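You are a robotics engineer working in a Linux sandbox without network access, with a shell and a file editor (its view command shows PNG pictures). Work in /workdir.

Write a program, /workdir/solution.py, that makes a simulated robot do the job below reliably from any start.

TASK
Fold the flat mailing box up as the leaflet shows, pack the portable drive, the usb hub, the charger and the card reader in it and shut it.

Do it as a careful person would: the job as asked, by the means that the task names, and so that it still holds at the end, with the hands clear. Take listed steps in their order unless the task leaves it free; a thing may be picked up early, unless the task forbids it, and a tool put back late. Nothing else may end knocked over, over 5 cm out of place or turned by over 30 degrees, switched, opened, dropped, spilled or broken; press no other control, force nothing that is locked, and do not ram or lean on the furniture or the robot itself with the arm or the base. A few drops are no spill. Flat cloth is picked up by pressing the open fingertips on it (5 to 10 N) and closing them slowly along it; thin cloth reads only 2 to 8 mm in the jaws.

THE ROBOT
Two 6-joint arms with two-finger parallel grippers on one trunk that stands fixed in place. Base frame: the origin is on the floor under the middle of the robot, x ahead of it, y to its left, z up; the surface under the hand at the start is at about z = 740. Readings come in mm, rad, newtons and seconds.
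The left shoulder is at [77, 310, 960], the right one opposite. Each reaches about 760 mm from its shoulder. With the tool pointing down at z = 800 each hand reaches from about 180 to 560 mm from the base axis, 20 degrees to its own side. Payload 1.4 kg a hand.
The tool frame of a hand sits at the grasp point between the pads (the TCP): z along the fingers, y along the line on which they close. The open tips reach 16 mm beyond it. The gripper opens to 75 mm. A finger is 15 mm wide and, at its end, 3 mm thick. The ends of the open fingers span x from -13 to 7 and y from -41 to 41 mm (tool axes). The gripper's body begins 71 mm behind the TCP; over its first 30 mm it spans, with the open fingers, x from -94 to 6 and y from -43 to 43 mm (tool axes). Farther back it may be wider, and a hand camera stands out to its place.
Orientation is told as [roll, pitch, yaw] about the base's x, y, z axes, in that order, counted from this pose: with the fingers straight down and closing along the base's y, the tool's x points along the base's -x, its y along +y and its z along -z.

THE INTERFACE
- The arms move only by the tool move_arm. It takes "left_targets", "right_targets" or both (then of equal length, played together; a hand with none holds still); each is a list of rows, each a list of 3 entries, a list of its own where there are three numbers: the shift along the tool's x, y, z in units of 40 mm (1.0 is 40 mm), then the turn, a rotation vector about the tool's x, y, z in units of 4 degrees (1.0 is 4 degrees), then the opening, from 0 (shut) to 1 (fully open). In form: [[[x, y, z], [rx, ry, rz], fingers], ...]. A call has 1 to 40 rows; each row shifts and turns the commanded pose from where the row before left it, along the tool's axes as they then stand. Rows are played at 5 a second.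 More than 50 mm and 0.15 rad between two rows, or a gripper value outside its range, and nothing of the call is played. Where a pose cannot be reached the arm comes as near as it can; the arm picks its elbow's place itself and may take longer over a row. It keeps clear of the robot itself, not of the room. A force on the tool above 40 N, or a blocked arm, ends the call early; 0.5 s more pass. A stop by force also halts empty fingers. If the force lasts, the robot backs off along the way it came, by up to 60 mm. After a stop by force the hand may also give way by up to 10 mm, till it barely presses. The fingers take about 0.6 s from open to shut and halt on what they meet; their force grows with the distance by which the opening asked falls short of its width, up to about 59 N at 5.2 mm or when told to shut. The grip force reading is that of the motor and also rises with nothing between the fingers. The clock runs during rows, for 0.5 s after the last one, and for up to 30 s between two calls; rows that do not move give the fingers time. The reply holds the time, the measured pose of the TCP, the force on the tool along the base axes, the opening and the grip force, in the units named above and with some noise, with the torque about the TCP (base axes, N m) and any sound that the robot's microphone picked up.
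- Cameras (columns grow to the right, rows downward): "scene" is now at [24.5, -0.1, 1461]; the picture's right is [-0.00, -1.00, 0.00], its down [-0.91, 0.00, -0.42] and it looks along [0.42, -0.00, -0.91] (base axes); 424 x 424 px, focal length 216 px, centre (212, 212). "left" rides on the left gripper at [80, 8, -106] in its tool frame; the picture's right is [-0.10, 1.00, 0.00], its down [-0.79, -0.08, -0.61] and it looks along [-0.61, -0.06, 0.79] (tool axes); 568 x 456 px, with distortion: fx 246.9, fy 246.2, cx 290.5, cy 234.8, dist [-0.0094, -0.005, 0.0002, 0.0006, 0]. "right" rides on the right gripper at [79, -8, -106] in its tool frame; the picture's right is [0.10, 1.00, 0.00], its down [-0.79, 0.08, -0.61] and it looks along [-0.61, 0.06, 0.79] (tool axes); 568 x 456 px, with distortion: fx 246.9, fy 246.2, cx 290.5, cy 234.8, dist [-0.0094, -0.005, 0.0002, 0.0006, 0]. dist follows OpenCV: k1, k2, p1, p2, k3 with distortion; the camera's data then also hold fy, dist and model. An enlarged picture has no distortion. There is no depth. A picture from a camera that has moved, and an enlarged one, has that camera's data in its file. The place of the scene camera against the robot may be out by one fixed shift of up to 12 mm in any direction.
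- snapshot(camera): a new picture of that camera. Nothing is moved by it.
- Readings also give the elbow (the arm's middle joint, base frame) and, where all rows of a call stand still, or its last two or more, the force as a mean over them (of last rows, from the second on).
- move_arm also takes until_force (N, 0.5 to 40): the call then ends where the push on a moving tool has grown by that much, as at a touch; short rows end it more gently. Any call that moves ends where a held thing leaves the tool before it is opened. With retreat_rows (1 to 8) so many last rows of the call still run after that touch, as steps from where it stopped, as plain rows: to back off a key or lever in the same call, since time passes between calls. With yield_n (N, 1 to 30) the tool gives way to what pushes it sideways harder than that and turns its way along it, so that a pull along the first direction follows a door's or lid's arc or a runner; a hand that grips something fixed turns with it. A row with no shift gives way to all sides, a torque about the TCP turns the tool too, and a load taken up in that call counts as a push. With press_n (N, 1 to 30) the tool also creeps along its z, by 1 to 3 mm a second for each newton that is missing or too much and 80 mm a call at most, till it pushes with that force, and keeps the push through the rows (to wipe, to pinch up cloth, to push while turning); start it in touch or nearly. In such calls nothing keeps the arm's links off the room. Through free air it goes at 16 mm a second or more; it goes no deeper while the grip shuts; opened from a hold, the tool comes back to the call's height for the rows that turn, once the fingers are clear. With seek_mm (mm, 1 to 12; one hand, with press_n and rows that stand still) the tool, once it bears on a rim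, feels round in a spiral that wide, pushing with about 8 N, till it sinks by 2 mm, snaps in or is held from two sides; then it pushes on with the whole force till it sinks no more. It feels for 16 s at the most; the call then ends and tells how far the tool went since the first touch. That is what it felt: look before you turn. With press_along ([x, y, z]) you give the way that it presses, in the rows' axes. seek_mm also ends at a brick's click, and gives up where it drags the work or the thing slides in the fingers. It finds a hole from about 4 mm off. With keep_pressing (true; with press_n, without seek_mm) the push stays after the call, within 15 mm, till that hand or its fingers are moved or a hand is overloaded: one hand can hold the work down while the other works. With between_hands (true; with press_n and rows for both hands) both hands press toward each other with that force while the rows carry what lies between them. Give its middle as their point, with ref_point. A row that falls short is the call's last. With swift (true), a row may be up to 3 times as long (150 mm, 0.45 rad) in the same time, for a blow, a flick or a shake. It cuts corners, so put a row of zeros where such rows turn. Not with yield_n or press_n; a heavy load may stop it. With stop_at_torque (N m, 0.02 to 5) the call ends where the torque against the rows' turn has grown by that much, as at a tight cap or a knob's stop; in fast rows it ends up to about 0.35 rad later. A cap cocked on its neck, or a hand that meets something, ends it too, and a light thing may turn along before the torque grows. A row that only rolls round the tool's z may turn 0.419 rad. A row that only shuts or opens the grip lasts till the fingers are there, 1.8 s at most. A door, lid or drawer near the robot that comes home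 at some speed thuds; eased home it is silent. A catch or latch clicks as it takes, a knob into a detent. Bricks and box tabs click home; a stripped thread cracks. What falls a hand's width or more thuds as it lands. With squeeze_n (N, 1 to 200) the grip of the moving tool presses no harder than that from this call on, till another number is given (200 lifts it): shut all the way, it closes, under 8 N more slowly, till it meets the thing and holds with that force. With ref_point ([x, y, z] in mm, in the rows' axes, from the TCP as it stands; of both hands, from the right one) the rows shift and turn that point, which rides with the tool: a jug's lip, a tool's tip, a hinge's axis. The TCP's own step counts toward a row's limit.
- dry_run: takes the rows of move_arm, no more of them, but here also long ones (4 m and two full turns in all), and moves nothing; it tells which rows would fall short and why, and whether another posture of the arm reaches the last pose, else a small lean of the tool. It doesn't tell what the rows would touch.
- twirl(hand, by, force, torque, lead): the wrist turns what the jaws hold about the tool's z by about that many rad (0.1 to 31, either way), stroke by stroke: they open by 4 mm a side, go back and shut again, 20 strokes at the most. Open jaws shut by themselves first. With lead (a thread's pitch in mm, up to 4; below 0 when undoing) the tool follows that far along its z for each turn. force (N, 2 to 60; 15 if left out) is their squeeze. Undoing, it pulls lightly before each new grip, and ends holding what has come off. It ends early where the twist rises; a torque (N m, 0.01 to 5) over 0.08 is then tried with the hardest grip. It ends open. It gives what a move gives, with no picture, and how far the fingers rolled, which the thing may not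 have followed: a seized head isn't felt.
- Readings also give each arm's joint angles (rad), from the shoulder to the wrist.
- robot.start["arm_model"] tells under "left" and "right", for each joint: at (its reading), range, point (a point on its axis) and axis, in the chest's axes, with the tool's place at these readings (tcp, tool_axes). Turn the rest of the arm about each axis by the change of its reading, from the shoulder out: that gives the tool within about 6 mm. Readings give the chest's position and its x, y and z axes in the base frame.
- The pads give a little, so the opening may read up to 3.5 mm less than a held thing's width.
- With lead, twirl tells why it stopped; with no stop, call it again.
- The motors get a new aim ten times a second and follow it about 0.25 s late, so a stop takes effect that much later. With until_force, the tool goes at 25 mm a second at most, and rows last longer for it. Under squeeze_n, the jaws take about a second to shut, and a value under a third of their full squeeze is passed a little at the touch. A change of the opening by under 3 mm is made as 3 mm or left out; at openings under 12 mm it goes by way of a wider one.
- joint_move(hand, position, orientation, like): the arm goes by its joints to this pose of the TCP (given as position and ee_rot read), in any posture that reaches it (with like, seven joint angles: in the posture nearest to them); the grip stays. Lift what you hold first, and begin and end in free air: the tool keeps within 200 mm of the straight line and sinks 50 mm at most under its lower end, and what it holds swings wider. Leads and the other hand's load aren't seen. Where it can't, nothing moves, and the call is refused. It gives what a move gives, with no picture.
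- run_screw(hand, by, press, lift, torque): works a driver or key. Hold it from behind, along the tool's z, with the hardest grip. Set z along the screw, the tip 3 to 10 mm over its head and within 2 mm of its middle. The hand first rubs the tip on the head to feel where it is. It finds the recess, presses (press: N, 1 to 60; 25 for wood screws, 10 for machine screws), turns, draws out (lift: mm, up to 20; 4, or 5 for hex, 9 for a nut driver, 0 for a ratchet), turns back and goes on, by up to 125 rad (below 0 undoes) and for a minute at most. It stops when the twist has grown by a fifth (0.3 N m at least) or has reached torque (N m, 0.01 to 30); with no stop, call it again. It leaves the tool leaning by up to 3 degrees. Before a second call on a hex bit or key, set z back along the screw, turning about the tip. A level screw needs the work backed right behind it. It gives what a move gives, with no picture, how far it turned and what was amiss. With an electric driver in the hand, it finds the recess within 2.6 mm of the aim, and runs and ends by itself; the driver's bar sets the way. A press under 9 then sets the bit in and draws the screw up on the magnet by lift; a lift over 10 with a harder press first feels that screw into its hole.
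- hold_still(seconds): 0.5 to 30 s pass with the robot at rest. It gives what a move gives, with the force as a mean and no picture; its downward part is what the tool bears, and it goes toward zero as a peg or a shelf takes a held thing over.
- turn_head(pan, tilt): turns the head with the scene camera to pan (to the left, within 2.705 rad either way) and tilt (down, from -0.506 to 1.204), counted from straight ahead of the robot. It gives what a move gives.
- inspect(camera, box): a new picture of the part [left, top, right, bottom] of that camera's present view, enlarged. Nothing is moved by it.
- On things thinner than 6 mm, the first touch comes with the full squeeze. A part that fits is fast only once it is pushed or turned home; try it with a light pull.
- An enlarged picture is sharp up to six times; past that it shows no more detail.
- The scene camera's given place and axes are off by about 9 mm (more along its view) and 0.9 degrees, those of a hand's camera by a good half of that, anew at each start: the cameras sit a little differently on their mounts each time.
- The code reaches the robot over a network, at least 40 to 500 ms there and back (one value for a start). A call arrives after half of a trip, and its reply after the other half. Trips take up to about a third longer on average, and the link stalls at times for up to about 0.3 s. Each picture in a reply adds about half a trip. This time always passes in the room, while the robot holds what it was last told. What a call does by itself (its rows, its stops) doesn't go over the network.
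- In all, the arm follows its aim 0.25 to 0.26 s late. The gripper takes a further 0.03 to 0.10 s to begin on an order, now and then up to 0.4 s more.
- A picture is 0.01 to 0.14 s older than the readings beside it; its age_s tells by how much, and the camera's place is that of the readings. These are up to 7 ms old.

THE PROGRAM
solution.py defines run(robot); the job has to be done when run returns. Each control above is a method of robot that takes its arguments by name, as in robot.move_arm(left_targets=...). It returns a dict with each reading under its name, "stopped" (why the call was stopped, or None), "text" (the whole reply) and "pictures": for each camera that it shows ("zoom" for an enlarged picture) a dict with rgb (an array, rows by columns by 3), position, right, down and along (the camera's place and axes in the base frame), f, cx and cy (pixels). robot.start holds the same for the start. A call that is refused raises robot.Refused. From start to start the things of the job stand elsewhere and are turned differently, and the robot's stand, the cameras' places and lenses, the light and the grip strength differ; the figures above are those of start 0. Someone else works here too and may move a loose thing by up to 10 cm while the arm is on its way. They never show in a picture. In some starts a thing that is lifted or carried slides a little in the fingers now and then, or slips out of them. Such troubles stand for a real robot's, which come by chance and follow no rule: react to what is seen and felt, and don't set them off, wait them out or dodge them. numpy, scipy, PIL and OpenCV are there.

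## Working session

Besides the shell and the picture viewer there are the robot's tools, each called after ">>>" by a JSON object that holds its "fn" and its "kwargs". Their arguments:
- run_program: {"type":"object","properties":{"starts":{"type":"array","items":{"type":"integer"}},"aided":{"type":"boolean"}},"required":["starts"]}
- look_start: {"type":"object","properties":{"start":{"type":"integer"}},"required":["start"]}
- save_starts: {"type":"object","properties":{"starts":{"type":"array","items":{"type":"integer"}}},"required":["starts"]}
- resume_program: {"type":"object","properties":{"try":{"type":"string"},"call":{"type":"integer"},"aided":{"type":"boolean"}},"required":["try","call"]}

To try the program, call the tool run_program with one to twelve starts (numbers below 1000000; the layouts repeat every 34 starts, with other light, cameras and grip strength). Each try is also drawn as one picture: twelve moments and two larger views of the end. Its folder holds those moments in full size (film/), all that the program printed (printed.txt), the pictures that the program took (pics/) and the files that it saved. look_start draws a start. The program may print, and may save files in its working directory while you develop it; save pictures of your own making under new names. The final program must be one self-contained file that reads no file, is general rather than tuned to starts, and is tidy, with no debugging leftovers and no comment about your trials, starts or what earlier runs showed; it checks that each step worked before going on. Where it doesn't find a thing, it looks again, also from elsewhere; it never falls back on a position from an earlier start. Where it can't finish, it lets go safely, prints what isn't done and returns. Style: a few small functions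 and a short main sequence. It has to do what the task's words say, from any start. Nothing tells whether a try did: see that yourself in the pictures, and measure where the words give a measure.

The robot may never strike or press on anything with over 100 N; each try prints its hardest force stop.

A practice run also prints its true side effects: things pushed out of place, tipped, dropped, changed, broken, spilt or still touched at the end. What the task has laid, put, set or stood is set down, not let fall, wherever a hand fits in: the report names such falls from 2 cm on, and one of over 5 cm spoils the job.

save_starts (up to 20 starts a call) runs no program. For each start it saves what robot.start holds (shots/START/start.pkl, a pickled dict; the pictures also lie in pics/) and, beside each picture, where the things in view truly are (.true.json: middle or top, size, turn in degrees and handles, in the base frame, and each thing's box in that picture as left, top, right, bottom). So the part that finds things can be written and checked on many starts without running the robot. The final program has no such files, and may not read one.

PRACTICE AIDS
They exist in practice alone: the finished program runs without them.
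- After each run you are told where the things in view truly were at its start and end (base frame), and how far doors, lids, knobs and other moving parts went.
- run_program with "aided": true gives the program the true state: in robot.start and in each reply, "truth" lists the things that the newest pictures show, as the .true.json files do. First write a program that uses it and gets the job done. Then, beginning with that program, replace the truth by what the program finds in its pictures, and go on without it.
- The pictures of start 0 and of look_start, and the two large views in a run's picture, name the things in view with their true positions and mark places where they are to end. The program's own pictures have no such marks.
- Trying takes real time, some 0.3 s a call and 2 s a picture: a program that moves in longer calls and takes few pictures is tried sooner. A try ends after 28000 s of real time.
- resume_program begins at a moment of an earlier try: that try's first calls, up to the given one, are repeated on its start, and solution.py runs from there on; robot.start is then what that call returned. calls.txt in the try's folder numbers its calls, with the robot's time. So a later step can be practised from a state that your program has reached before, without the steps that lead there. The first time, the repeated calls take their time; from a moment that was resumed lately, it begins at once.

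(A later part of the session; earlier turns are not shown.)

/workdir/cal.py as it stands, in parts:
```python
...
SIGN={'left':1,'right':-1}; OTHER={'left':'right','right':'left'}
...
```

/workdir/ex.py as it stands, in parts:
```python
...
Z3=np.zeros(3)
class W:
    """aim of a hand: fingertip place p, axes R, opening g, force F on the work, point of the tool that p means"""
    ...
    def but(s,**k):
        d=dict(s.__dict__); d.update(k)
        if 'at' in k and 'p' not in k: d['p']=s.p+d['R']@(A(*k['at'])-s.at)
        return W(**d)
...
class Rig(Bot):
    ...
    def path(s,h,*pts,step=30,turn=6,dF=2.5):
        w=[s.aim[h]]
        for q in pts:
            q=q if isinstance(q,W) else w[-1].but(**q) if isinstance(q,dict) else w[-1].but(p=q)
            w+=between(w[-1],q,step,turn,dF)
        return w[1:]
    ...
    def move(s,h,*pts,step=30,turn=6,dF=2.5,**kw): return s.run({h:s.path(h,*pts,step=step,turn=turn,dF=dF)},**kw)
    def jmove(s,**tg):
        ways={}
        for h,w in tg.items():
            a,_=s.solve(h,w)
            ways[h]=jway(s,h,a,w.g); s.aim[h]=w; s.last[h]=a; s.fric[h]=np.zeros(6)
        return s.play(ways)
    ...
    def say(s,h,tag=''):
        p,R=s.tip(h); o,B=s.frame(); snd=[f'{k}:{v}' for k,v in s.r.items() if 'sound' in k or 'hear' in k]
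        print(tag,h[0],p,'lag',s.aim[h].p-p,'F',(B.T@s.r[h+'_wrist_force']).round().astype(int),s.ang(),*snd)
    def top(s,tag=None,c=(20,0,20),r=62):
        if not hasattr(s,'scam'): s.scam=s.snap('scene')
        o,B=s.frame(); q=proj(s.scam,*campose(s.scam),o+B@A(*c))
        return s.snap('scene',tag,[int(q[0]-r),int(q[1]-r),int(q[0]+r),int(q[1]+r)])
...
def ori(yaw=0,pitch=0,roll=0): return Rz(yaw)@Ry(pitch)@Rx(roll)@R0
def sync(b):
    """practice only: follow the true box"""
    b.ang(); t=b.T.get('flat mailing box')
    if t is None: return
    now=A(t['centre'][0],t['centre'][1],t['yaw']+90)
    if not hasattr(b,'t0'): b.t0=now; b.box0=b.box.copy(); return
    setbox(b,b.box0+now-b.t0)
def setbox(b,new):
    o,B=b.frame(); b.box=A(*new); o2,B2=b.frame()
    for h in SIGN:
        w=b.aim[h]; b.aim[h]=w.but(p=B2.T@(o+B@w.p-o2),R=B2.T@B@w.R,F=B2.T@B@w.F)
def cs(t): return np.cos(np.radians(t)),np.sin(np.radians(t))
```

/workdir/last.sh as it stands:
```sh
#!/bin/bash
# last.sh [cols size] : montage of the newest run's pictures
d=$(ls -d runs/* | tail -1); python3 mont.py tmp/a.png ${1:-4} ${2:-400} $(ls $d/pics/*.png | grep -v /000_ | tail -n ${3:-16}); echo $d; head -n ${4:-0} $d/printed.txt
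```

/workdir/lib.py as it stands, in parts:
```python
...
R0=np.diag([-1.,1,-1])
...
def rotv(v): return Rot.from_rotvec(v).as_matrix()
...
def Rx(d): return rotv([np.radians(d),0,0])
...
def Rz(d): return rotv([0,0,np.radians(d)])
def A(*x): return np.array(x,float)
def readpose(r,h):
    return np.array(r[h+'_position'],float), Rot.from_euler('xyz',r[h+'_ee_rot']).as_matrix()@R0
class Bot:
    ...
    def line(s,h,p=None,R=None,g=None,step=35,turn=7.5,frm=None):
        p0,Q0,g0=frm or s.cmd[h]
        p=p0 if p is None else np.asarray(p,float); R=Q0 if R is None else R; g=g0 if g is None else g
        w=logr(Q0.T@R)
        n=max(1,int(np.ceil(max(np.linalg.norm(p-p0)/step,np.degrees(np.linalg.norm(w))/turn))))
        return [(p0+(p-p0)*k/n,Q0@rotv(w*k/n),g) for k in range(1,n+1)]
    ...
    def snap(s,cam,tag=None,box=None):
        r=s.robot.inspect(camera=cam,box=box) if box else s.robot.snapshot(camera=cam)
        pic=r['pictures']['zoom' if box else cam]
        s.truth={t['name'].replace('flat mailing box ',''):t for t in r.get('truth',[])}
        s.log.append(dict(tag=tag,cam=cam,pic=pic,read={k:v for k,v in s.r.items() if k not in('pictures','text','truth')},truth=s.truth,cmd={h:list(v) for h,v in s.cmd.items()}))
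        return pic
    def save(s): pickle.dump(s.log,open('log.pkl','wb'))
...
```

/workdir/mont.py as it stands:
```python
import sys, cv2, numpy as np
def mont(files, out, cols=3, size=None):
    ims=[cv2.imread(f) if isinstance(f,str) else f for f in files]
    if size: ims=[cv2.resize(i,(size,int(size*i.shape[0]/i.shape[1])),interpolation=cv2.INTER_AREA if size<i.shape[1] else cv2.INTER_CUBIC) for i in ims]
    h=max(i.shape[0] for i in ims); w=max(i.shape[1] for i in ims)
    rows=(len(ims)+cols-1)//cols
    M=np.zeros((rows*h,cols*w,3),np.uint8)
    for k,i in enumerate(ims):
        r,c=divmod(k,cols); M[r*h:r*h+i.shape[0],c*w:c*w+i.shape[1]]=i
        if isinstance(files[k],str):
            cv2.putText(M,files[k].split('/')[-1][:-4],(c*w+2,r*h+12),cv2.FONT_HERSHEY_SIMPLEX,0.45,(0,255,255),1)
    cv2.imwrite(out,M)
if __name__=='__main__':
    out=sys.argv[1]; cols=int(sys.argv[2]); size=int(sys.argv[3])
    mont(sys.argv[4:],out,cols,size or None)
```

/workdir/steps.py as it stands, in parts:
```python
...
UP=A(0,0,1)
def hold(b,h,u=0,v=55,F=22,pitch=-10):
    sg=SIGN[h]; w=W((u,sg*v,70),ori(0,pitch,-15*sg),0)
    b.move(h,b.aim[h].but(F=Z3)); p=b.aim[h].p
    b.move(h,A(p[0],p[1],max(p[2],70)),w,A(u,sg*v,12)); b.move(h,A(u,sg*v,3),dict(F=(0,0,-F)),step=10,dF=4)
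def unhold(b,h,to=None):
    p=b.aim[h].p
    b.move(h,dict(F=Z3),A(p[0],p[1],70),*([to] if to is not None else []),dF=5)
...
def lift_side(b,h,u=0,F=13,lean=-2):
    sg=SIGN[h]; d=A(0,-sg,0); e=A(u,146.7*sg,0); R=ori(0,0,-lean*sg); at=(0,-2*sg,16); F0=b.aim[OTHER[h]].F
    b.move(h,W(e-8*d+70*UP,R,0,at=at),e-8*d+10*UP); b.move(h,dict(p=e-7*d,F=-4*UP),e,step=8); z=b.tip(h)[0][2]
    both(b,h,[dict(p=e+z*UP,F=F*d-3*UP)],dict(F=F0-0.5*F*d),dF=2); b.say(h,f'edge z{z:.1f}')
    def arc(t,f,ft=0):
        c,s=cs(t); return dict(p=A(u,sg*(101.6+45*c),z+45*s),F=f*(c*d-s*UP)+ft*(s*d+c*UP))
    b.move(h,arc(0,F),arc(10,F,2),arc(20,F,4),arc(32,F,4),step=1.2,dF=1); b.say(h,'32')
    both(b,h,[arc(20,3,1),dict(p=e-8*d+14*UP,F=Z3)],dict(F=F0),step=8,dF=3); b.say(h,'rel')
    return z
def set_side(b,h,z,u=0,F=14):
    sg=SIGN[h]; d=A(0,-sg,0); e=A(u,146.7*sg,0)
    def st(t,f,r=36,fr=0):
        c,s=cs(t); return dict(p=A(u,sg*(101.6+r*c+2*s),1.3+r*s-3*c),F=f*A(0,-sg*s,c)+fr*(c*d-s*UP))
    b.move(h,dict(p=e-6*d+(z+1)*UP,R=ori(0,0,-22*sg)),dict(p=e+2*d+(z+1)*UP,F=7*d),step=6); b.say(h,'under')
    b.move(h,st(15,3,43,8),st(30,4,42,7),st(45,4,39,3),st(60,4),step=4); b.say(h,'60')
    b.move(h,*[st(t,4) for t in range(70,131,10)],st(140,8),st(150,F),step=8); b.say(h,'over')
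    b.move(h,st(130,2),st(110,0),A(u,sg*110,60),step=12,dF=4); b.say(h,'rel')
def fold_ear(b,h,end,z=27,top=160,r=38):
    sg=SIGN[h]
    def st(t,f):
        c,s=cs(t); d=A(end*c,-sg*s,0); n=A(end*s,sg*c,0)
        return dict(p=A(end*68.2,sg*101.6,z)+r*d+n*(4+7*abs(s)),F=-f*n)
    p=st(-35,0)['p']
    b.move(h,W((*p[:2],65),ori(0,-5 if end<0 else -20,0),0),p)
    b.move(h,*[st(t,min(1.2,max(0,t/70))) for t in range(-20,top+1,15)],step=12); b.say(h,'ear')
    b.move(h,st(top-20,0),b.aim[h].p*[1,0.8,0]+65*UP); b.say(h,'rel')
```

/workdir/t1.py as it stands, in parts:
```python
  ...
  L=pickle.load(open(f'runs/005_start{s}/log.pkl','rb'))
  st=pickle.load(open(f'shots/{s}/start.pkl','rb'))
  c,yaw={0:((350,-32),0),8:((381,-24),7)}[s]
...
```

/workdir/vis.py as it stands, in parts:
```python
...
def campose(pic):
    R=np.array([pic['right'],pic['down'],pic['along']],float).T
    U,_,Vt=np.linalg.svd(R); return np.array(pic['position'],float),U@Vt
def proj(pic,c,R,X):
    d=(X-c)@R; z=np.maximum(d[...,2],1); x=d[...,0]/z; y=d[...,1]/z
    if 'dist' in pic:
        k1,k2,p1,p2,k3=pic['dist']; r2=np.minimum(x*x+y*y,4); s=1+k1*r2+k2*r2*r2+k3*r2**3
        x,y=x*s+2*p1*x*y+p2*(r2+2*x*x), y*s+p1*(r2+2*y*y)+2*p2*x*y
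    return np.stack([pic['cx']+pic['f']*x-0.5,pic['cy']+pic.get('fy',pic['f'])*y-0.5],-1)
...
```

```bash
cd /workdir && head -14 runs/019_start0/printed.txt | cut -c1-130; ./last.sh 3 500 5
```

```text
90 0 0 0 (220, "right hand would fall short: row 2 (row 2: the arm would meet the robot's body; short by 12.0 mm and 0.0 rad; no c
90 0 0 50 (220, "right hand would fall short: row 2 (row 2: the arm would meet the robot's body; short by 7.0 mm and 0.0 rad; no c
90 0 10 0 (240, "right hand would fall short: row 2 (row 2: the arm would meet the robot's body; short by 4.0 mm and 0.0 rad; no c
90 0 10 50 (230, "right hand would fall short: row 2 (row 2: the arm would meet the robot's body; short by 12.0 mm and 0.0 rad; no
90 0 20 0 (250, "right hand would fall short: row 2 (row 2: the arm would meet the robot's body; short by 5.0 mm and 0.0 rad; no c
90 0 20 50 (250, "right hand would fall short: row 2 (row 2: the arm would meet the robot's body; short by 5.0 mm and 0.0 rad; no 
0 0 0 0 (160, "right hand would fall short: row 2 (row 2: the arm would meet the robot's body; short by 14.0 mm and 0.0 rad; no cl
0 0 0 50 (160, "right hand would fall short: row 2 (row 2: the arm would meet the robot's body; short by 13.0 mm and 0.0 rad; no c
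0 -20 0 0 (300, "right hand would fall short: row 2 (row 2: the arm would meet the robot's body; short by 11.0 mm and 0.0 rad; no 
0 -20 0 50 (190, "right hand would fall short: row 2 (row 2: the arm would meet the robot's body; short by 8.0 mm and 0.0 rad; no 
45 0 0 0 (210, "right hand would fall short: row 2 (row 2: the arm would meet the robot's body; short by 4.0 mm and 0.0 rad; no cl
45 0 0 50 (200, "right hand would fall short: row 2 (row 2: the arm would meet the robot's body; short by 11.0 mm and 0.0 rad; no 
45 -20 0 0 (260, "right hand would fall short: row 2 (row 2: the arm would meet the robot's body; short by 7.0 mm and 0.0 rad; no 
45 -20 0 50 (220, "right hand would fall short: row 2 (row 2: the arm would meet the robot's body; short by 10.0 mm and 0.0 rad; n
runs/019_start0
```

View /workdir/tmp/a.png

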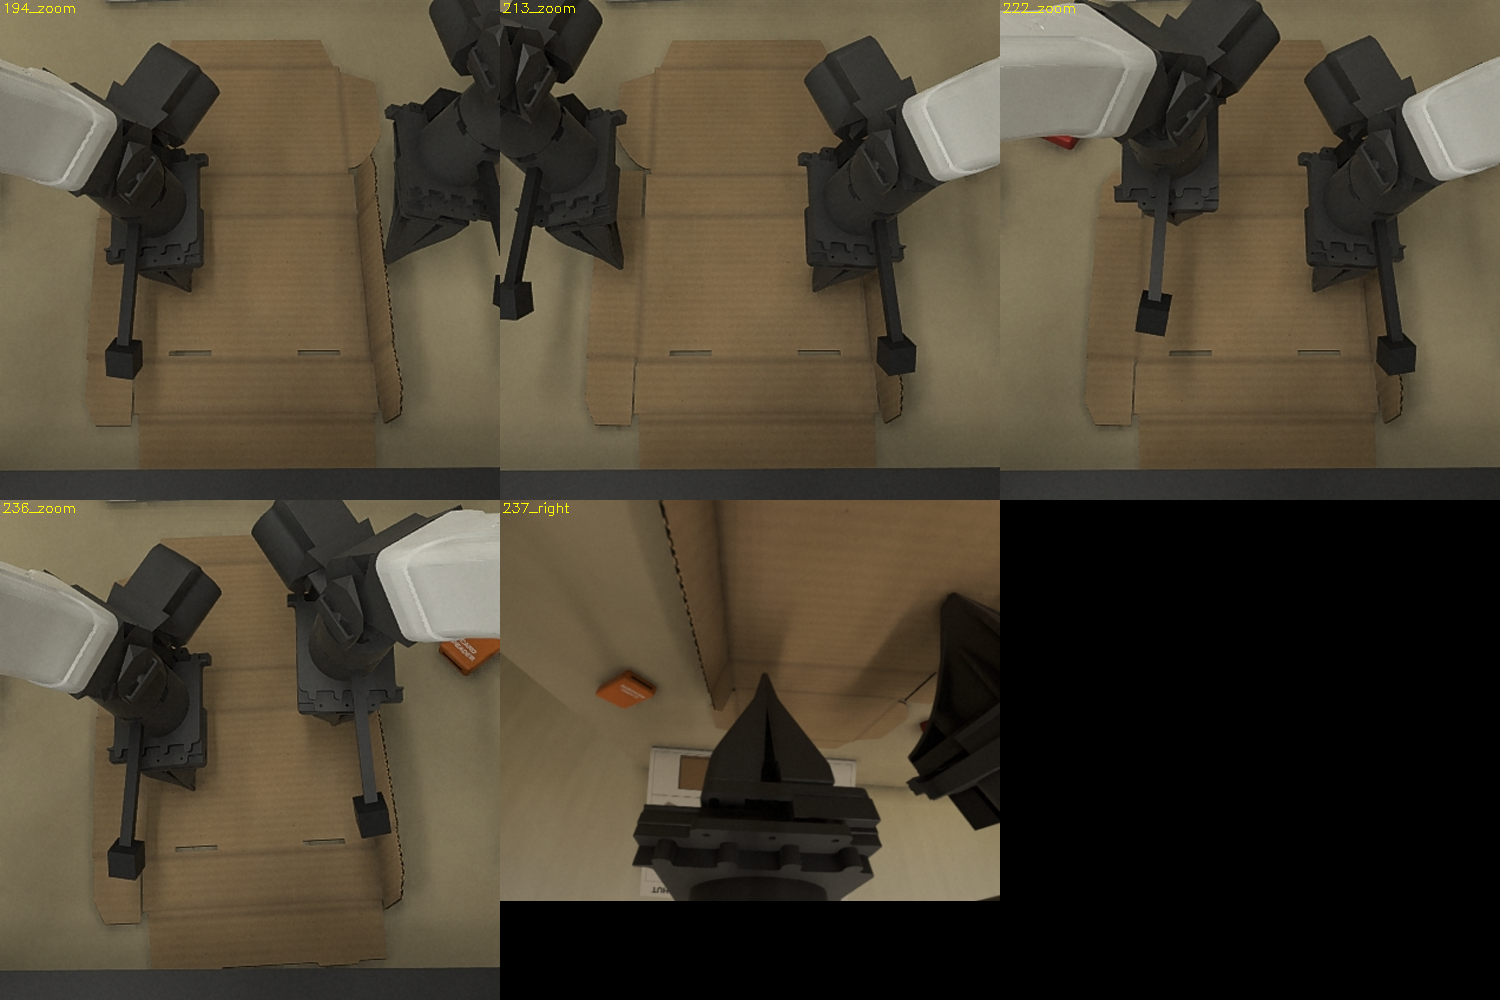

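```bash
cd /workdir && python3 - <<'E'
s=open('steps.py').read()
s=s.replace("b.move(h,arc(0,F),arc(10,F,2),arc(20,F,4),arc(32,F,4),step=1.2,dF=1); b.say(h,'32')","b.move(h,arc(0,F),arc(10,F,3),arc(20,F,5),arc(30,F,5),arc(40,F,5),arc(52,F-1,5),step=1.5,dF=1); b.say(h,'52')")
s=s.replace("[arc(20,3,1),dict(p=e-8*d+14*UP,F=Z3)]","[arc(35,3,1),dict(p=e-8*d+20*UP,F=Z3)]")
s=s.replace("""    b.move(h,dict(p=e-6*d+(z+1)*UP,R=ori(0,0,-22*sg)),dict(p=e+2*d+(z+1)*UP,F=7*d),step=6); b.say(h,'under')
    b.move(h,st(15,3,43,8),st(30,4,42,7),st(45,4,39,3),st(60,4),step=4); b.say(h,'60')
""","""    b.move(h,dict(p=e-6*d+(z+2)*UP,R=ori(0,0,-30*sg)),dict(p=e+2*d+(z+2)*UP,F=3*d),step=6); b.say(h,'under')
    b.move(h,st(20,4,41,4),st(30,4,40,4),st(45,5,38,2),st(60,5),dict(st(70,4),R=ori(0,0,-20*sg)),step=5); b.say(h,'70')
""").replace("range(70,131,10)],st(140,8),st(150,F)","range(80,131,10)],st(140,8),st(152,F)").replace("u=0,F=14","u=0,F=16")
i=s.index("def fold_ear")
s=s[:i]+'''def fold_ear(b,h,end,top=125):
    sg=SIGN[h]; r=49 if end<0 else 44
    def st(t,f):
        c,s=cs(t); d=A(end*c,-sg*s,0); n=A(end*s,sg*c,0); k=np.clip((t-45)/55,0,1)
        R=Rx(-sg*30*(1-k))@(ori(45*sg,0,0) if end<0 else ori(0,-10,0))
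        return dict(p=A(end*68.2,sg*104,13+15*k)+(r-8*k)*d+n*6,F=-f*n,R=R)
    w=W(**st(-35,0),g=0)
    b.move(h,w.but(p=(*w.p[:2],60)),w)
    for ts in ((-20,-5,10,25),(40,55),(70,85),range(100,top+1,12)):
        b.move(h,*[st(t,min(1.5,max(0,t/20))) for t in ts],step=10); b.say(h,f'ear{ts[-1]}')
    b.move(h,st(top-25,0),b.aim[h].p*[1,1,0]+65*UP); b.say(h,'rel')
def drag(b,h,du):
    w=W((0,0,50),ori(0,-10,0),1); b.move(h,w,A(0,0,10)); b.move(h,A(0,0,3),dict(F=(0,0,-8)),step=8)
    b.move(h,dict(p=(np.sign(du)*3,0,3),F=(np.sign(du)*2.5,0,-8)),A(du,0,3),step=10); b.say(h,'drag')
    b.move(h,dict(F=Z3),A(du,0,60)); sync(b)
'''
open('steps.py','w').write(s)
E
cat > solution.py <<'E'
import sys; sys.path.insert(0,'/workdir')
from steps import *
def run(robot):
    b=Rig(robot,'/workdir/cal0.pkl')
    try: go(b)
    finally: b.save()
def go(b):
    b.robot.turn_head(pan=0,tilt=1.0)
    b.jmove(left=W((0,160,70),ori(0,0,-15),0),right=W((0,-158,70),ori(0,0,0),0))
    b.top(); b.move('left',A(0,160,69)); sync(b)
    drag(b,'right',65); b.move('right',A(0,-158,70))
    hold(b,'left'); set_side(b,'right',lift_side(b,'right')); b.top()
    unhold(b,'left',A(0,150,70)); hold(b,'right'); sync(b)
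    set_side(b,'left',lift_side(b,'left')); b.top()
    fold_ear(b,'left',-1); fold_ear(b,'left',1); b.top()
    unhold(b,'right',A(0,-150,70)); hold(b,'left',F=15); sync(b)
    fold_ear(b,'right',-1); fold_ear(b,'right',1); b.top(); b.snap('right')
E
cat > fake.py <<'E'
"""offline stand-in for the robot: checks that every aim of solution.py can be reached"""
import sys,pickle,runpy,numpy as np
from lib import *
class Fake:
    class Refused(Exception): pass
    def __init__(s):
        s.start=pickle.load(open('shots/0/start.pkl','rb')); s.r=dict(s.start); s.P={h:list(readpose(s.r,h)) for h in ('left','right')}; s.t=0
    def move_arm(s,**k):
        r=dict(s.r); r['text']=''; r['stopped']=None
        for h in s.P:
            for d,w,g in k.get(h+'_targets',[]):
                p,R=s.P[h]; assert np.linalg.norm(d)*40<=50 and np.radians(np.linalg.norm(w)*4)<=0.15,(d,w)
                s.P[h]=[p+R@A(*d)*40,R@rotv(np.radians(A(*w)*4))]; r[h+'_opening']=75*g
            r[h+'_position']=s.P[h][0]; r[h+'_ee_rot']=Rot.from_matrix(s.P[h][1]@R0).as_euler('xyz')
        s.t+=0.8+0.2*max(len(v) for n,v in k.items() if n.endswith('targets')); s.r=r; return r
    def __getattr__(s,n): return lambda **k:dict(s.r,pictures=dict(s.start['pictures'],zoom=s.start['pictures']['scene']))
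import ex; ex.Rig.say=lambda *a:0; ex.Rig.save=lambda *a:0
import steps; 
o=steps.drag
def d(b,h,du): o(b,h,du); ex.setbox(b,b.box+Rz(b.box[2])@A(du,0,0))
steps.drag=d
tip=ex.Rig.tip
ex.Rig.tip=lambda s,h,at=None:(s.aim[h].p,s.aim[h].R) if at is None else tip(s,h,at)
f=Fake(); runpy.run_path('solution.py')['run'](f); print('ok',f.t)
E
python3 fake.py 2>&1 | tail -5
```

```text
        ~~~~~~~^^^^^
  File "/workdir/ex.py", line 31, in solve
    if min(m,(a+d-LO).min(),(HI-a-d).min())<0.02: raise RuntimeError(f'{h} cannot reach {w.p} {np.degrees(a)} {np.degrees(d)}')
                                                  ^^^^^^^^^^^^^^^^^^^^^^^^^^^^^^^^^^^^^^^^^^^^^^^^^^^^^^^^^^^^^^^^^^^^^^^^^^^^^
RuntimeError: left cannot reach [67.9 67.5 28. ] [-30.1  76.3  26.9  76.    5.2  25.5] [-0.2  0.2  0.3  2.1 -0.5 -0. ]
```

```bash
cd /workdir && sed -i 's/else ori(0,-10,0))/else ori(0,-12-13*k,0))/' steps.py && sed -i "s/drag(b,'right',65)/drag(b,'right',58)/" solution.py && python3 fake.py 2>&1 | tail -1
```

```text
ok 135.79999999999998
```

>>> {"fn": "run_program", "kwargs": {"starts": [0], "aided": true}}

```text
start 0: the program ran to its end; ended at 135 s after 68 calls; force stops 0; side effects: parcel is still touched; picture: runs/020_start0/film.png
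truly, at the start (base frame, mm): flat mailing box middle [350.0, -32.0, 741.0], turned -90.0 degrees; portable drive middle [295.0, 263.0, 748.0], turned -107.0 degrees; flat mailing box inside top [352.0, -32.0, 743.0], turned -90.0 degrees; usb hub middle [529.0, 177.0, 749.0], turned -27.0 degrees; charger middle [278.0, -281.0, 750.0], turned 28.0 degrees; card reader middle [498.0, -258.0, 748.0], turned -143.0 degrees; key brush middle [245.0, 445.0, 781.0], turned -90.0 degrees; lens pen middle [245.0, 505.0, 773.0], turned -90.0 degrees; flat mailing box right side middle [350.0, -156.0, 741.0], turned to 0.0 degrees (shut 90.0, open 0.0); flat mailing box right front ear middle [253.0, -156.0, 741.0], turned to -0.0 degrees (shut 90.0, open 0.0); air bulb middle [245.0, 385.0, 784.0], turned -90.0 degrees; flat mailing box front wall middle [256.0, -32.0, 741.0], turned to -0.0 degrees (shut 90.0, open 0.0); flat mailing box wall top middle [230.0, -32.0, 741.0], turned to -0.0 degrees (shut 90.0, open 0.0); flat mailing box inner wall middle [205.0, -32.0, 741.0], turned to 0.0 degrees (shut 90.0, open 0.0); flat mailing box right back ear middle [444.0, -156.0, 741.0], turned to 0.0 degrees (shut 90.0, open 0.0); flat mailing box back wall middle [445.0, -32.0, 741.0], turned to -0.0 degrees (shut 90.0, open 0.0)
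truly, at the end (base frame, mm): flat mailing box middle [374.0, -32.0, 741.0], turned -95.0 degrees; portable drive middle [295.0, 263.0, 748.0], turned -107.0 degrees; flat mailing box inside top [375.0, -32.0, 743.0], turned -95.0 degrees; usb hub middle [529.0, 177.0, 749.0], turned -27.0 degrees; charger middle [278.0, -281.0, 750.0], turned 28.0 degrees; card reader middle [498.0, -258.0, 748.0], turned -143.0 degrees; flat mailing box left side middle [383.0, 74.0, 764.0], turned to 76.8 degrees (shut 90.0, open 0.0); flat mailing box right back ear middle [457.0, -138.0, 765.0], turned to 20.8 degrees (shut 90.0, open 0.0); flat mailing box left back ear middle [465.0, 48.0, 768.0], turned to 49.7 degrees (shut 90.0, open 0.0); flat mailing box right side middle [364.0, -139.0, 764.0], turned to 76.4 degrees (shut 90.0, open 0.0); flat mailing box left front ear middle [288.0, 69.0, 766.0], turned to 27.9 degrees (shut 90.0, open 0.0); flat mailing box back wall middle [467.0, -40.0, 741.0], turned to 0.1 degrees (shut 90.0, open 0.0); flat mailing box front wall middle [280.0, -24.0, 742.0], turned to 0.2 degrees (shut 90.0, open 0.0); flat mailing box wall top middle [254.0, -22.0, 742.0], turned to 0.1 degrees (shut 90.0, open 0.0); flat mailing box right lid wing middle [549.0, -162.0, 742.0], turned to 0.0 degrees (shut 90.0, open 0.0); flat mailing box inner wall middle [229.0, -20.0, 742.0], turned to 0.0 degrees (shut 90.0, open 0.0)
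truly, parts that move: flat mailing box right side turns from 90 (shut) to 0 (open) degrees: 0 at the start, 0 to 144.6 on the way, 76.4 at the end; flat mailing box right front ear turns from 90 (shut) to 0 (open) degrees: -0 at the start, -20.8 to 48 on the way, 29 at the end; flat mailing box front wall turns from 90 (shut) to 0 (open) degrees: -0 at the start, -0 to 0.2 on the way, 0.2 at the end; flat mailing box wall top turns from 90 (shut) to 0 (open) degrees: -0 at the start, -0 to 0.1 on the way, 0.1 at the end; flat mailing box inner wall turns from 90 (shut) to 0 (open) degrees: 0 at the start, 0 to 0 on the way, 0 at the end; flat mailing box right back ear turns from 90 (shut) to 0 (open) degrees: 0 at the start, -20.8 to 44.7 on the way, 20.8 at the end; flat mailing box back wall turns from 90 (shut) to 0 (open) degrees: -0 at the start, -0.1 to 0.1 on the way, 0.1 at the end; flat mailing box left side turns from 90 (shut) to 0 (open) degrees: 0 at the start, 0 to 146.3 on the way, 76.8 at the end
.9] lag [1.2 0.2 0.1] F [1 0 0] LBE=-12 LFE=-12 LS=77 RBE=-9 RFE=-9 RS=76 | 387,-31,741 y-1 t0
ear25 l [-112.4   84.6   15.1] lag [-2.7  4.2 -2.1] F [-1  1  1] LBE=-12 LFE=30 LS=77 RBE=-9 RFE=-9 RS=76 | 387,-31,741 y-1 t0
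ear55 l [-105.9   69.7   13.7] lag [ 5.5 -1.2  2. ] F [-3  2  1] LBE=-12 LFE=44 LS=87 RBE=-9 RFE=-9 RS=76 | 387,-31,741 y-1 t0
ear85 l [-101.2   76.9   16.6] lag [ 23.2 -15.4   7.3] F [-5  3  1] LBE=-12 LFE=42 LS=93 RBE=-9 RFE=-9 RS=76 | 387,-31,741 y-1 t0
ear124 l [-81.9  86.6  23.1] lag [ 31.6 -19.9   4.9] F [-8  2 -1] LBE=-12 LFE=47 LS=93 RBE=-9 RFE=-9 RS=76 | 394,-32,741 y-4 t0
rel l [-50.7  67.1  68.3] lag [ 0.4 -0.4 -3.3] F [0 0 0] LBE=-12 LFE=28 LS=77 RBE=-9 RFE=-9 RS=76 | 394,-32,741 y-4 t0
ear25 l [110.   91.4  15.4] lag [ 0.6 -0.6 -2.4] F [-2  2  1] LBE=24 LS=79 RBE=-9 RFE=-9 RS=76 | 394,-32,741 y-4 t0
ear55 l [105.4  80.8  12.7] lag [-7.9 -8.2  3. ] F [ 4  3 -1] LBE=49 LS=93 RBE=-9 RFE=-9 RS=76 | 394,-32,741 y-4 t0
ear85 l [100.6  89.1  23.7] lag [-23.1 -22.6   0.2] F [ 7  5 -1] LBE=53 LS=93 RBE=-9 RFE=-9 RS=76 | 392,-32,741 y-3 t0
ear124 l [76.1 89.8 33.6] lag [-23.1 -19.   -5.6] F [8 1 0] LBE=90 LS=92 RBE=-9 RFE=-9 RS=76 | 383,-32,741 y1 t0
rel l [55.9 72.8 64.4] lag [-2.9 -2.   0.6] F [ 2 -1  0] LBE=50 LFE=28 LS=77 RBE=-9 RFE=-9 RS=76 | 383,-32,741 y1 t0
ear25 r [-113.4  -85.8   13.9] lag [-1.7 -2.9 -0.9] F [-2 -2  2] LBE=50 LFE=28 LS=77 RFE=26 RS=76 | 383,-32,741 y1 t0
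ear55 r [-104.4  -70.8   14.1] lag [4.  2.3 1.6] F [-1 -1 -2] LBE=50 LFE=28 LS=77 RBE=-9 RFE=43 RS=87 | 383,-32,741 y1 t0
ear85 r [-100.1  -78.2   17.2] lag [22.2 16.7  6.7] F [-4 -3  1] LBE=50 LFE=28 LS=77 RBE=-9 RFE=42 RS=93 | 384,-32,741 y1 t0
ear124 r [-76.4 -89.   23.2] lag [26.1 22.4  4.8] F [-5 -3 -1] LBE=50 LFE=28 LS=77 RBE=-9 RFE=48 RS=93 | 396,-33,741 y5 t0
rel r [-47.4 -68.   67.2] lag [-2.9  1.4 -2.2] F [ 1  1 -1] LBE=50 LFE=28 LS=77 RBE=-9 RFE=29 RS=76 | 396,-33,741 y5 t0
ear25 r [111.  -93.6  12.3] lag [-0.4  2.8  0.7] F [ 1 -2  0] LBE=50 LFE=28 LS=77 RBE=19 RS=78 | 396,-33,741 y5 t0
ear55 r [109.1 -84.5  12.6] lag [-11.6  11.9   3.1] F [ 4 -3 -1] LBE=50 LFE=28 LS=77 RBE=45 RS=93 | 396,-33,741 y5 t0
ear85 r [100.6 -93.9  25.3] lag [-23.1  27.4  -1.4] F [ 6 -6  0] LBE=50 LFE=28 LS=77 RBE=44 RS=93 | 391,-33,742 y3 t0
ear124 r [  69.9 -104.4   30.9] lag [-16.9  33.6  -2.9] F [ 6 -4 -1] LBE=50 LFE=28 LS=77 RBE=44 RS=93 | 374,-32,741 y-5 t0
rel r [ 54.3 -73.4  66.6] lag [-1.3  2.6 -1.6] F [2 1 0] LBE=50 LFE=28 LS=77 RBE=21 RS=77 | 374,-32,741 y-5 t0
```

```bash
cd /workdir && head -18 runs/020_start0/printed.txt | cut -c1-130; ./last.sh 3 500 5; grep -n inspect runs/020_start0/calls.txt
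```

```text
drag r [41.5 -3.1  3.2] lag [16.5  3.1 -0.2] F [-6 -2  7]  | 382,-32,741 y-1 t0
edge z0.5 r [  -1.4 -140.2    1.1] lag [ 1.4 -6.5 -0.6] F [ -1 -14   3]  | 387,-31,741 y-1 t0
52 r [  -1.1 -133.3   25.5] lag [ 1.1  4.  10.4] F [ -1 -13   0] RS=32 | 387,-31,741 y-1 t0
rel r [  -3.6 -155.9   14.5] lag [3.6 1.2 5.5] F [-1  0  0] RS=12 | 387,-31,741 y-1 t0
under r [  -2.1 -140.4    4.2] lag [ 2.1 -4.3 -1.7] F [ 0 -5  2] RS=12 | 387,-31,741 y-1 t0
70 r [  -0.9 -111.3   39.3] lag [ 0.9 -4.5 -5.2] F [-1 -4  0] RS=73 | 387,-31,741 y-1 t0
over r [ -1.4 -69.7  23.2] lag [ 1.4 -1.1 -2.3] F [-1 -7 16] RBE=-21 RFE=-21 RS=145 | 387,-31,741 y-1 t0
rel r [  -2.  -110.5   59.2] lag [2.  0.5 0.8] F [ 2  1 -1] RBE=-9 RFE=-9 RS=76 | 387,-31,741 y-1 t0
edge z-0.3 l [ -1.3 141.6  -0.2] lag [ 1.3  5.1 -0.1] F [-1 15  5] RBE=-9 RFE=-9 RS=76 | 387,-31,741 y-1 t0
52 l [ -0.6 134.1  23.7] lag [ 0.6 -4.8 11.5] F [ 0 13  2] LS=32 RBE=-9 RFE=-9 RS=76 | 387,-31,741 y-1 t0
rel l [ -0.7 155.3  18. ] lag [ 0.7 -0.6  2. ] F [2 0 0] LS=11 RBE=-9 RFE=-9 RS=76 | 387,-31,741 y-1 t0
under l [  1.7 142.6   4.2] lag [-1.7  2.1 -2.5] F [0 4 1] LS=11 RBE=-9 RFE=-9 RS=76 | 387,-31,741 y-1 t0
70 l [  1.7 111.   39.3] lag [-1.7  4.7 -5.2] F [0 4 2] LS=75 RBE=-9 RFE=-9 RS=76 | 387,-31,741 y-1 t0
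over l [ 2.1 67.8 24. ] lag [-2.1  2.9 -3.2] F [-2  9 17] LBE=-24 LFE=-24 LS=146 RBE=-9 RFE=-9 RS=76 | 387,-31,741 y-1 t0
rel l [ -1.2 109.8  59.9] lag [1.2 0.2 0.1] F [1 0 0] LBE=-12 LFE=-12 LS=77 RBE=-9 RFE=-9 RS=76 | 387,-31,741 y-1 t0
ear25 l [-112.4   84.6   15.1] lag [-2.7  4.2 -2.1] F [-1  1  1] LBE=-12 LFE=30 LS=77 RBE=-9 RFE=-9 RS=76 | 387,-31,741 y-1 t0
ear55 l [-105.9   69.7   13.7] lag [ 5.5 -1.2  2. ] F [-3  2  1] LBE=-12 LFE=44 LS=87 RBE=-9 RFE=-9 RS=76 | 387,-31,741 y-1 t0
ear85 l [-101.2   76.9   16.6] lag [ 23.2 -15.4   7.3] F [-5  3  1] LBE=-12 LFE=42 LS=93 RBE=-9 RFE=-9 RS=76 | 387,-31,741 y-1 t0
runs/020_start0
4:4 5.1 s inspect
23:23 47.5 s inspect
37:37 81.8 s inspect
50:50 104.3 s inspect
67:67 134.8 s inspect
```

View /workdir/tmp/a.png

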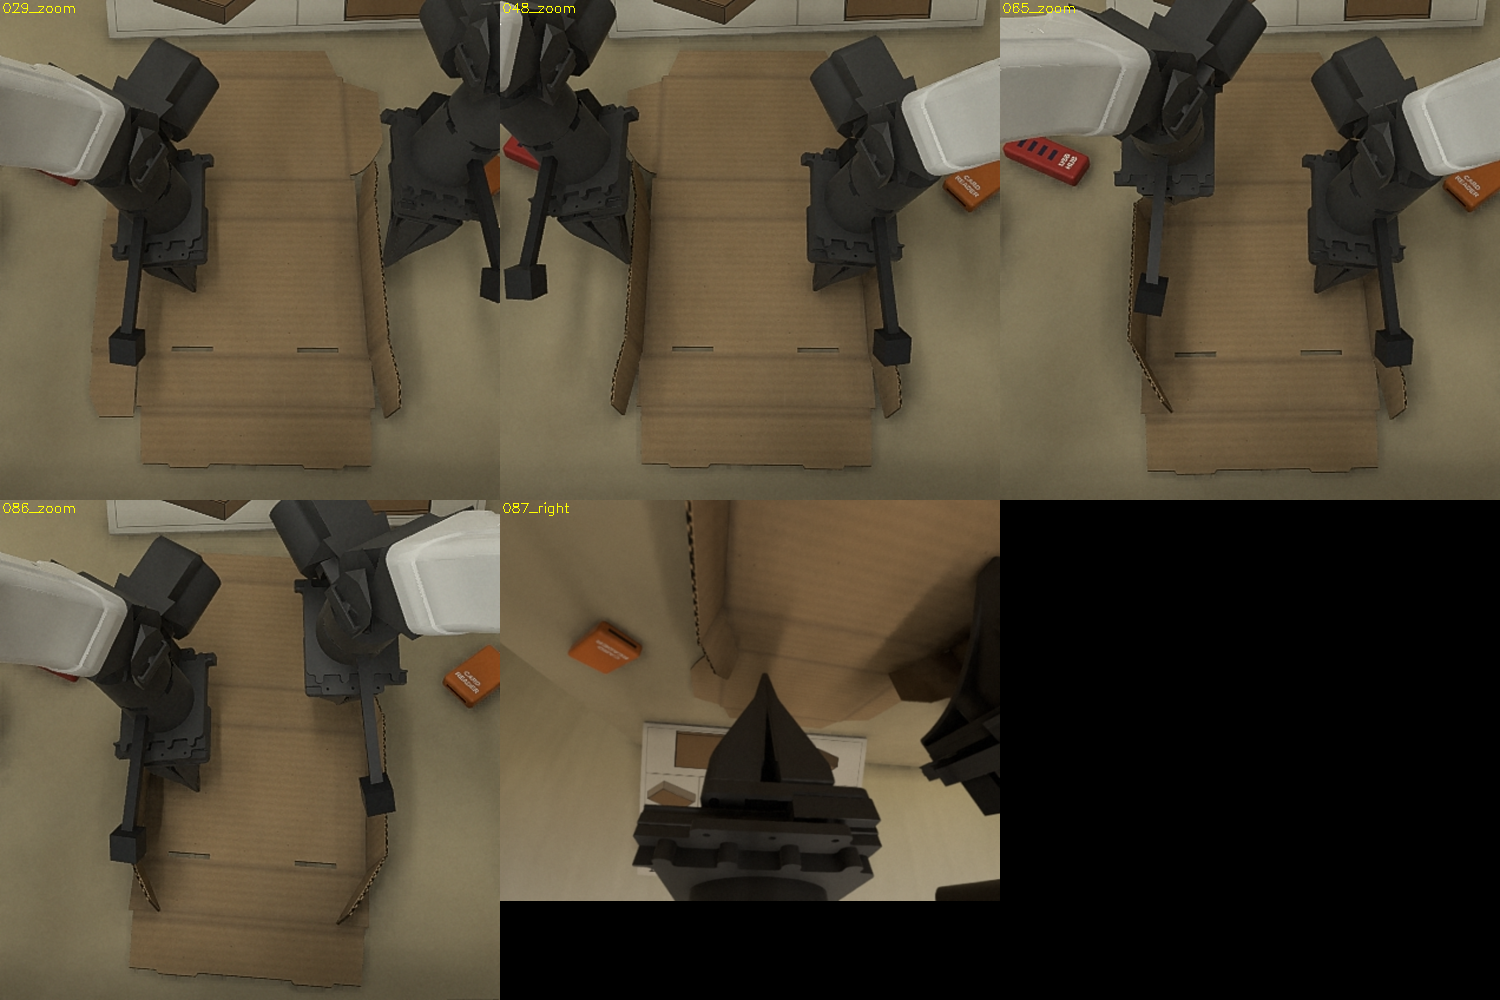

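```bash
cd /workdir && cat dev.py | head -30; cat > t7.py <<'E'
from cal import *
import json
ims=[]
for s in range(20):
    pic=pickle.load(open(f'shots/{s}/start.pkl','rb'))['pictures']['scene']
    x,y=np.meshgrid(np.arange(950,100,-2.),np.arange(450,-450,-2.),indexing='ij')
    q=proj(pic,*campose(pic),np.stack([x,y,0*x+740],-1)).astype(np.float32)
    im=cv2.remap(pic['rgb'],q[...,0],q[...,1],cv2.INTER_LINEAR)[...,::-1].copy()
    for X in range(200,950,100): cv2.line(im,(0,(950-X)//2),(12,(950-X)//2),(0,255,255)); cv2.putText(im,str(X),(12,(950-X)//2+4),0,0.35,(0,255,255))
    cv2.putText(im,str(s),(400,20),0,0.6,(0,255,0),2); ims.append(im)
cv2.imwrite('tmp/a.png',cv2.resize(np.vstack([np.hstack(ims[i:i+5]) for i in range(0,20,5)]),None,fx=0.85,fy=0.85,interpolation=cv2.INTER_AREA))
E
python3 t7.py
```

```text
import json, cv2, numpy as np
def loadpic(path):
    d=json.load(open(path.replace('.png','.json')))
    d['rgb']=cv2.imread(path)[...,::-1].copy()
    for k in ('position','right','down','along'): d[k]=np.array(d[k],float)
    return d
def project(p,X):
    X=np.asarray(X,float); d=X-p['position']
    z=d@p['along']; x=d@p['right']/z; y=d@p['down']/z
    if 'dist' in p:
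        k1,k2,p1,p2,k3=p['dist']; r2=x*x+y*y; s=1+k1*r2+k2*r2*r2+k3*r2**3
        x,y=x*s+2*p1*x*y+p2*(r2+2*x*x), y*s+p1*(r2+2*y*y)+2*p2*x*y
    return np.stack([p['cx']+p['f']*x,p['cy']+p.get('fy',p['f'])*y],-1)
def rectify(p,c,yaw,urange,vrange,s,z=742):
    u=np.arange(urange[1],urange[0],-1/s); v=np.arange(vrange[1],vrange[0],-1/s)
    V,U=np.meshgrid(v,u)
    X=np.stack([c[0]+U*np.cos(yaw)-V*np.sin(yaw),c[1]+U*np.sin(yaw)+V*np.cos(yaw),0*U+z],-1)
    q=(project(p,X)-0.5).astype(np.float32)
    im=cv2.remap(p['rgb'],q[...,0],q[...,1],cv2.INTER_CUBIC)
    h,w=p['rgb'].shape[:2]
    ok=(q[...,0]>1)&(q[...,0]<w-2)&(q[...,1]>1)&(q[...,1]<h-2)
    return im,ok
```

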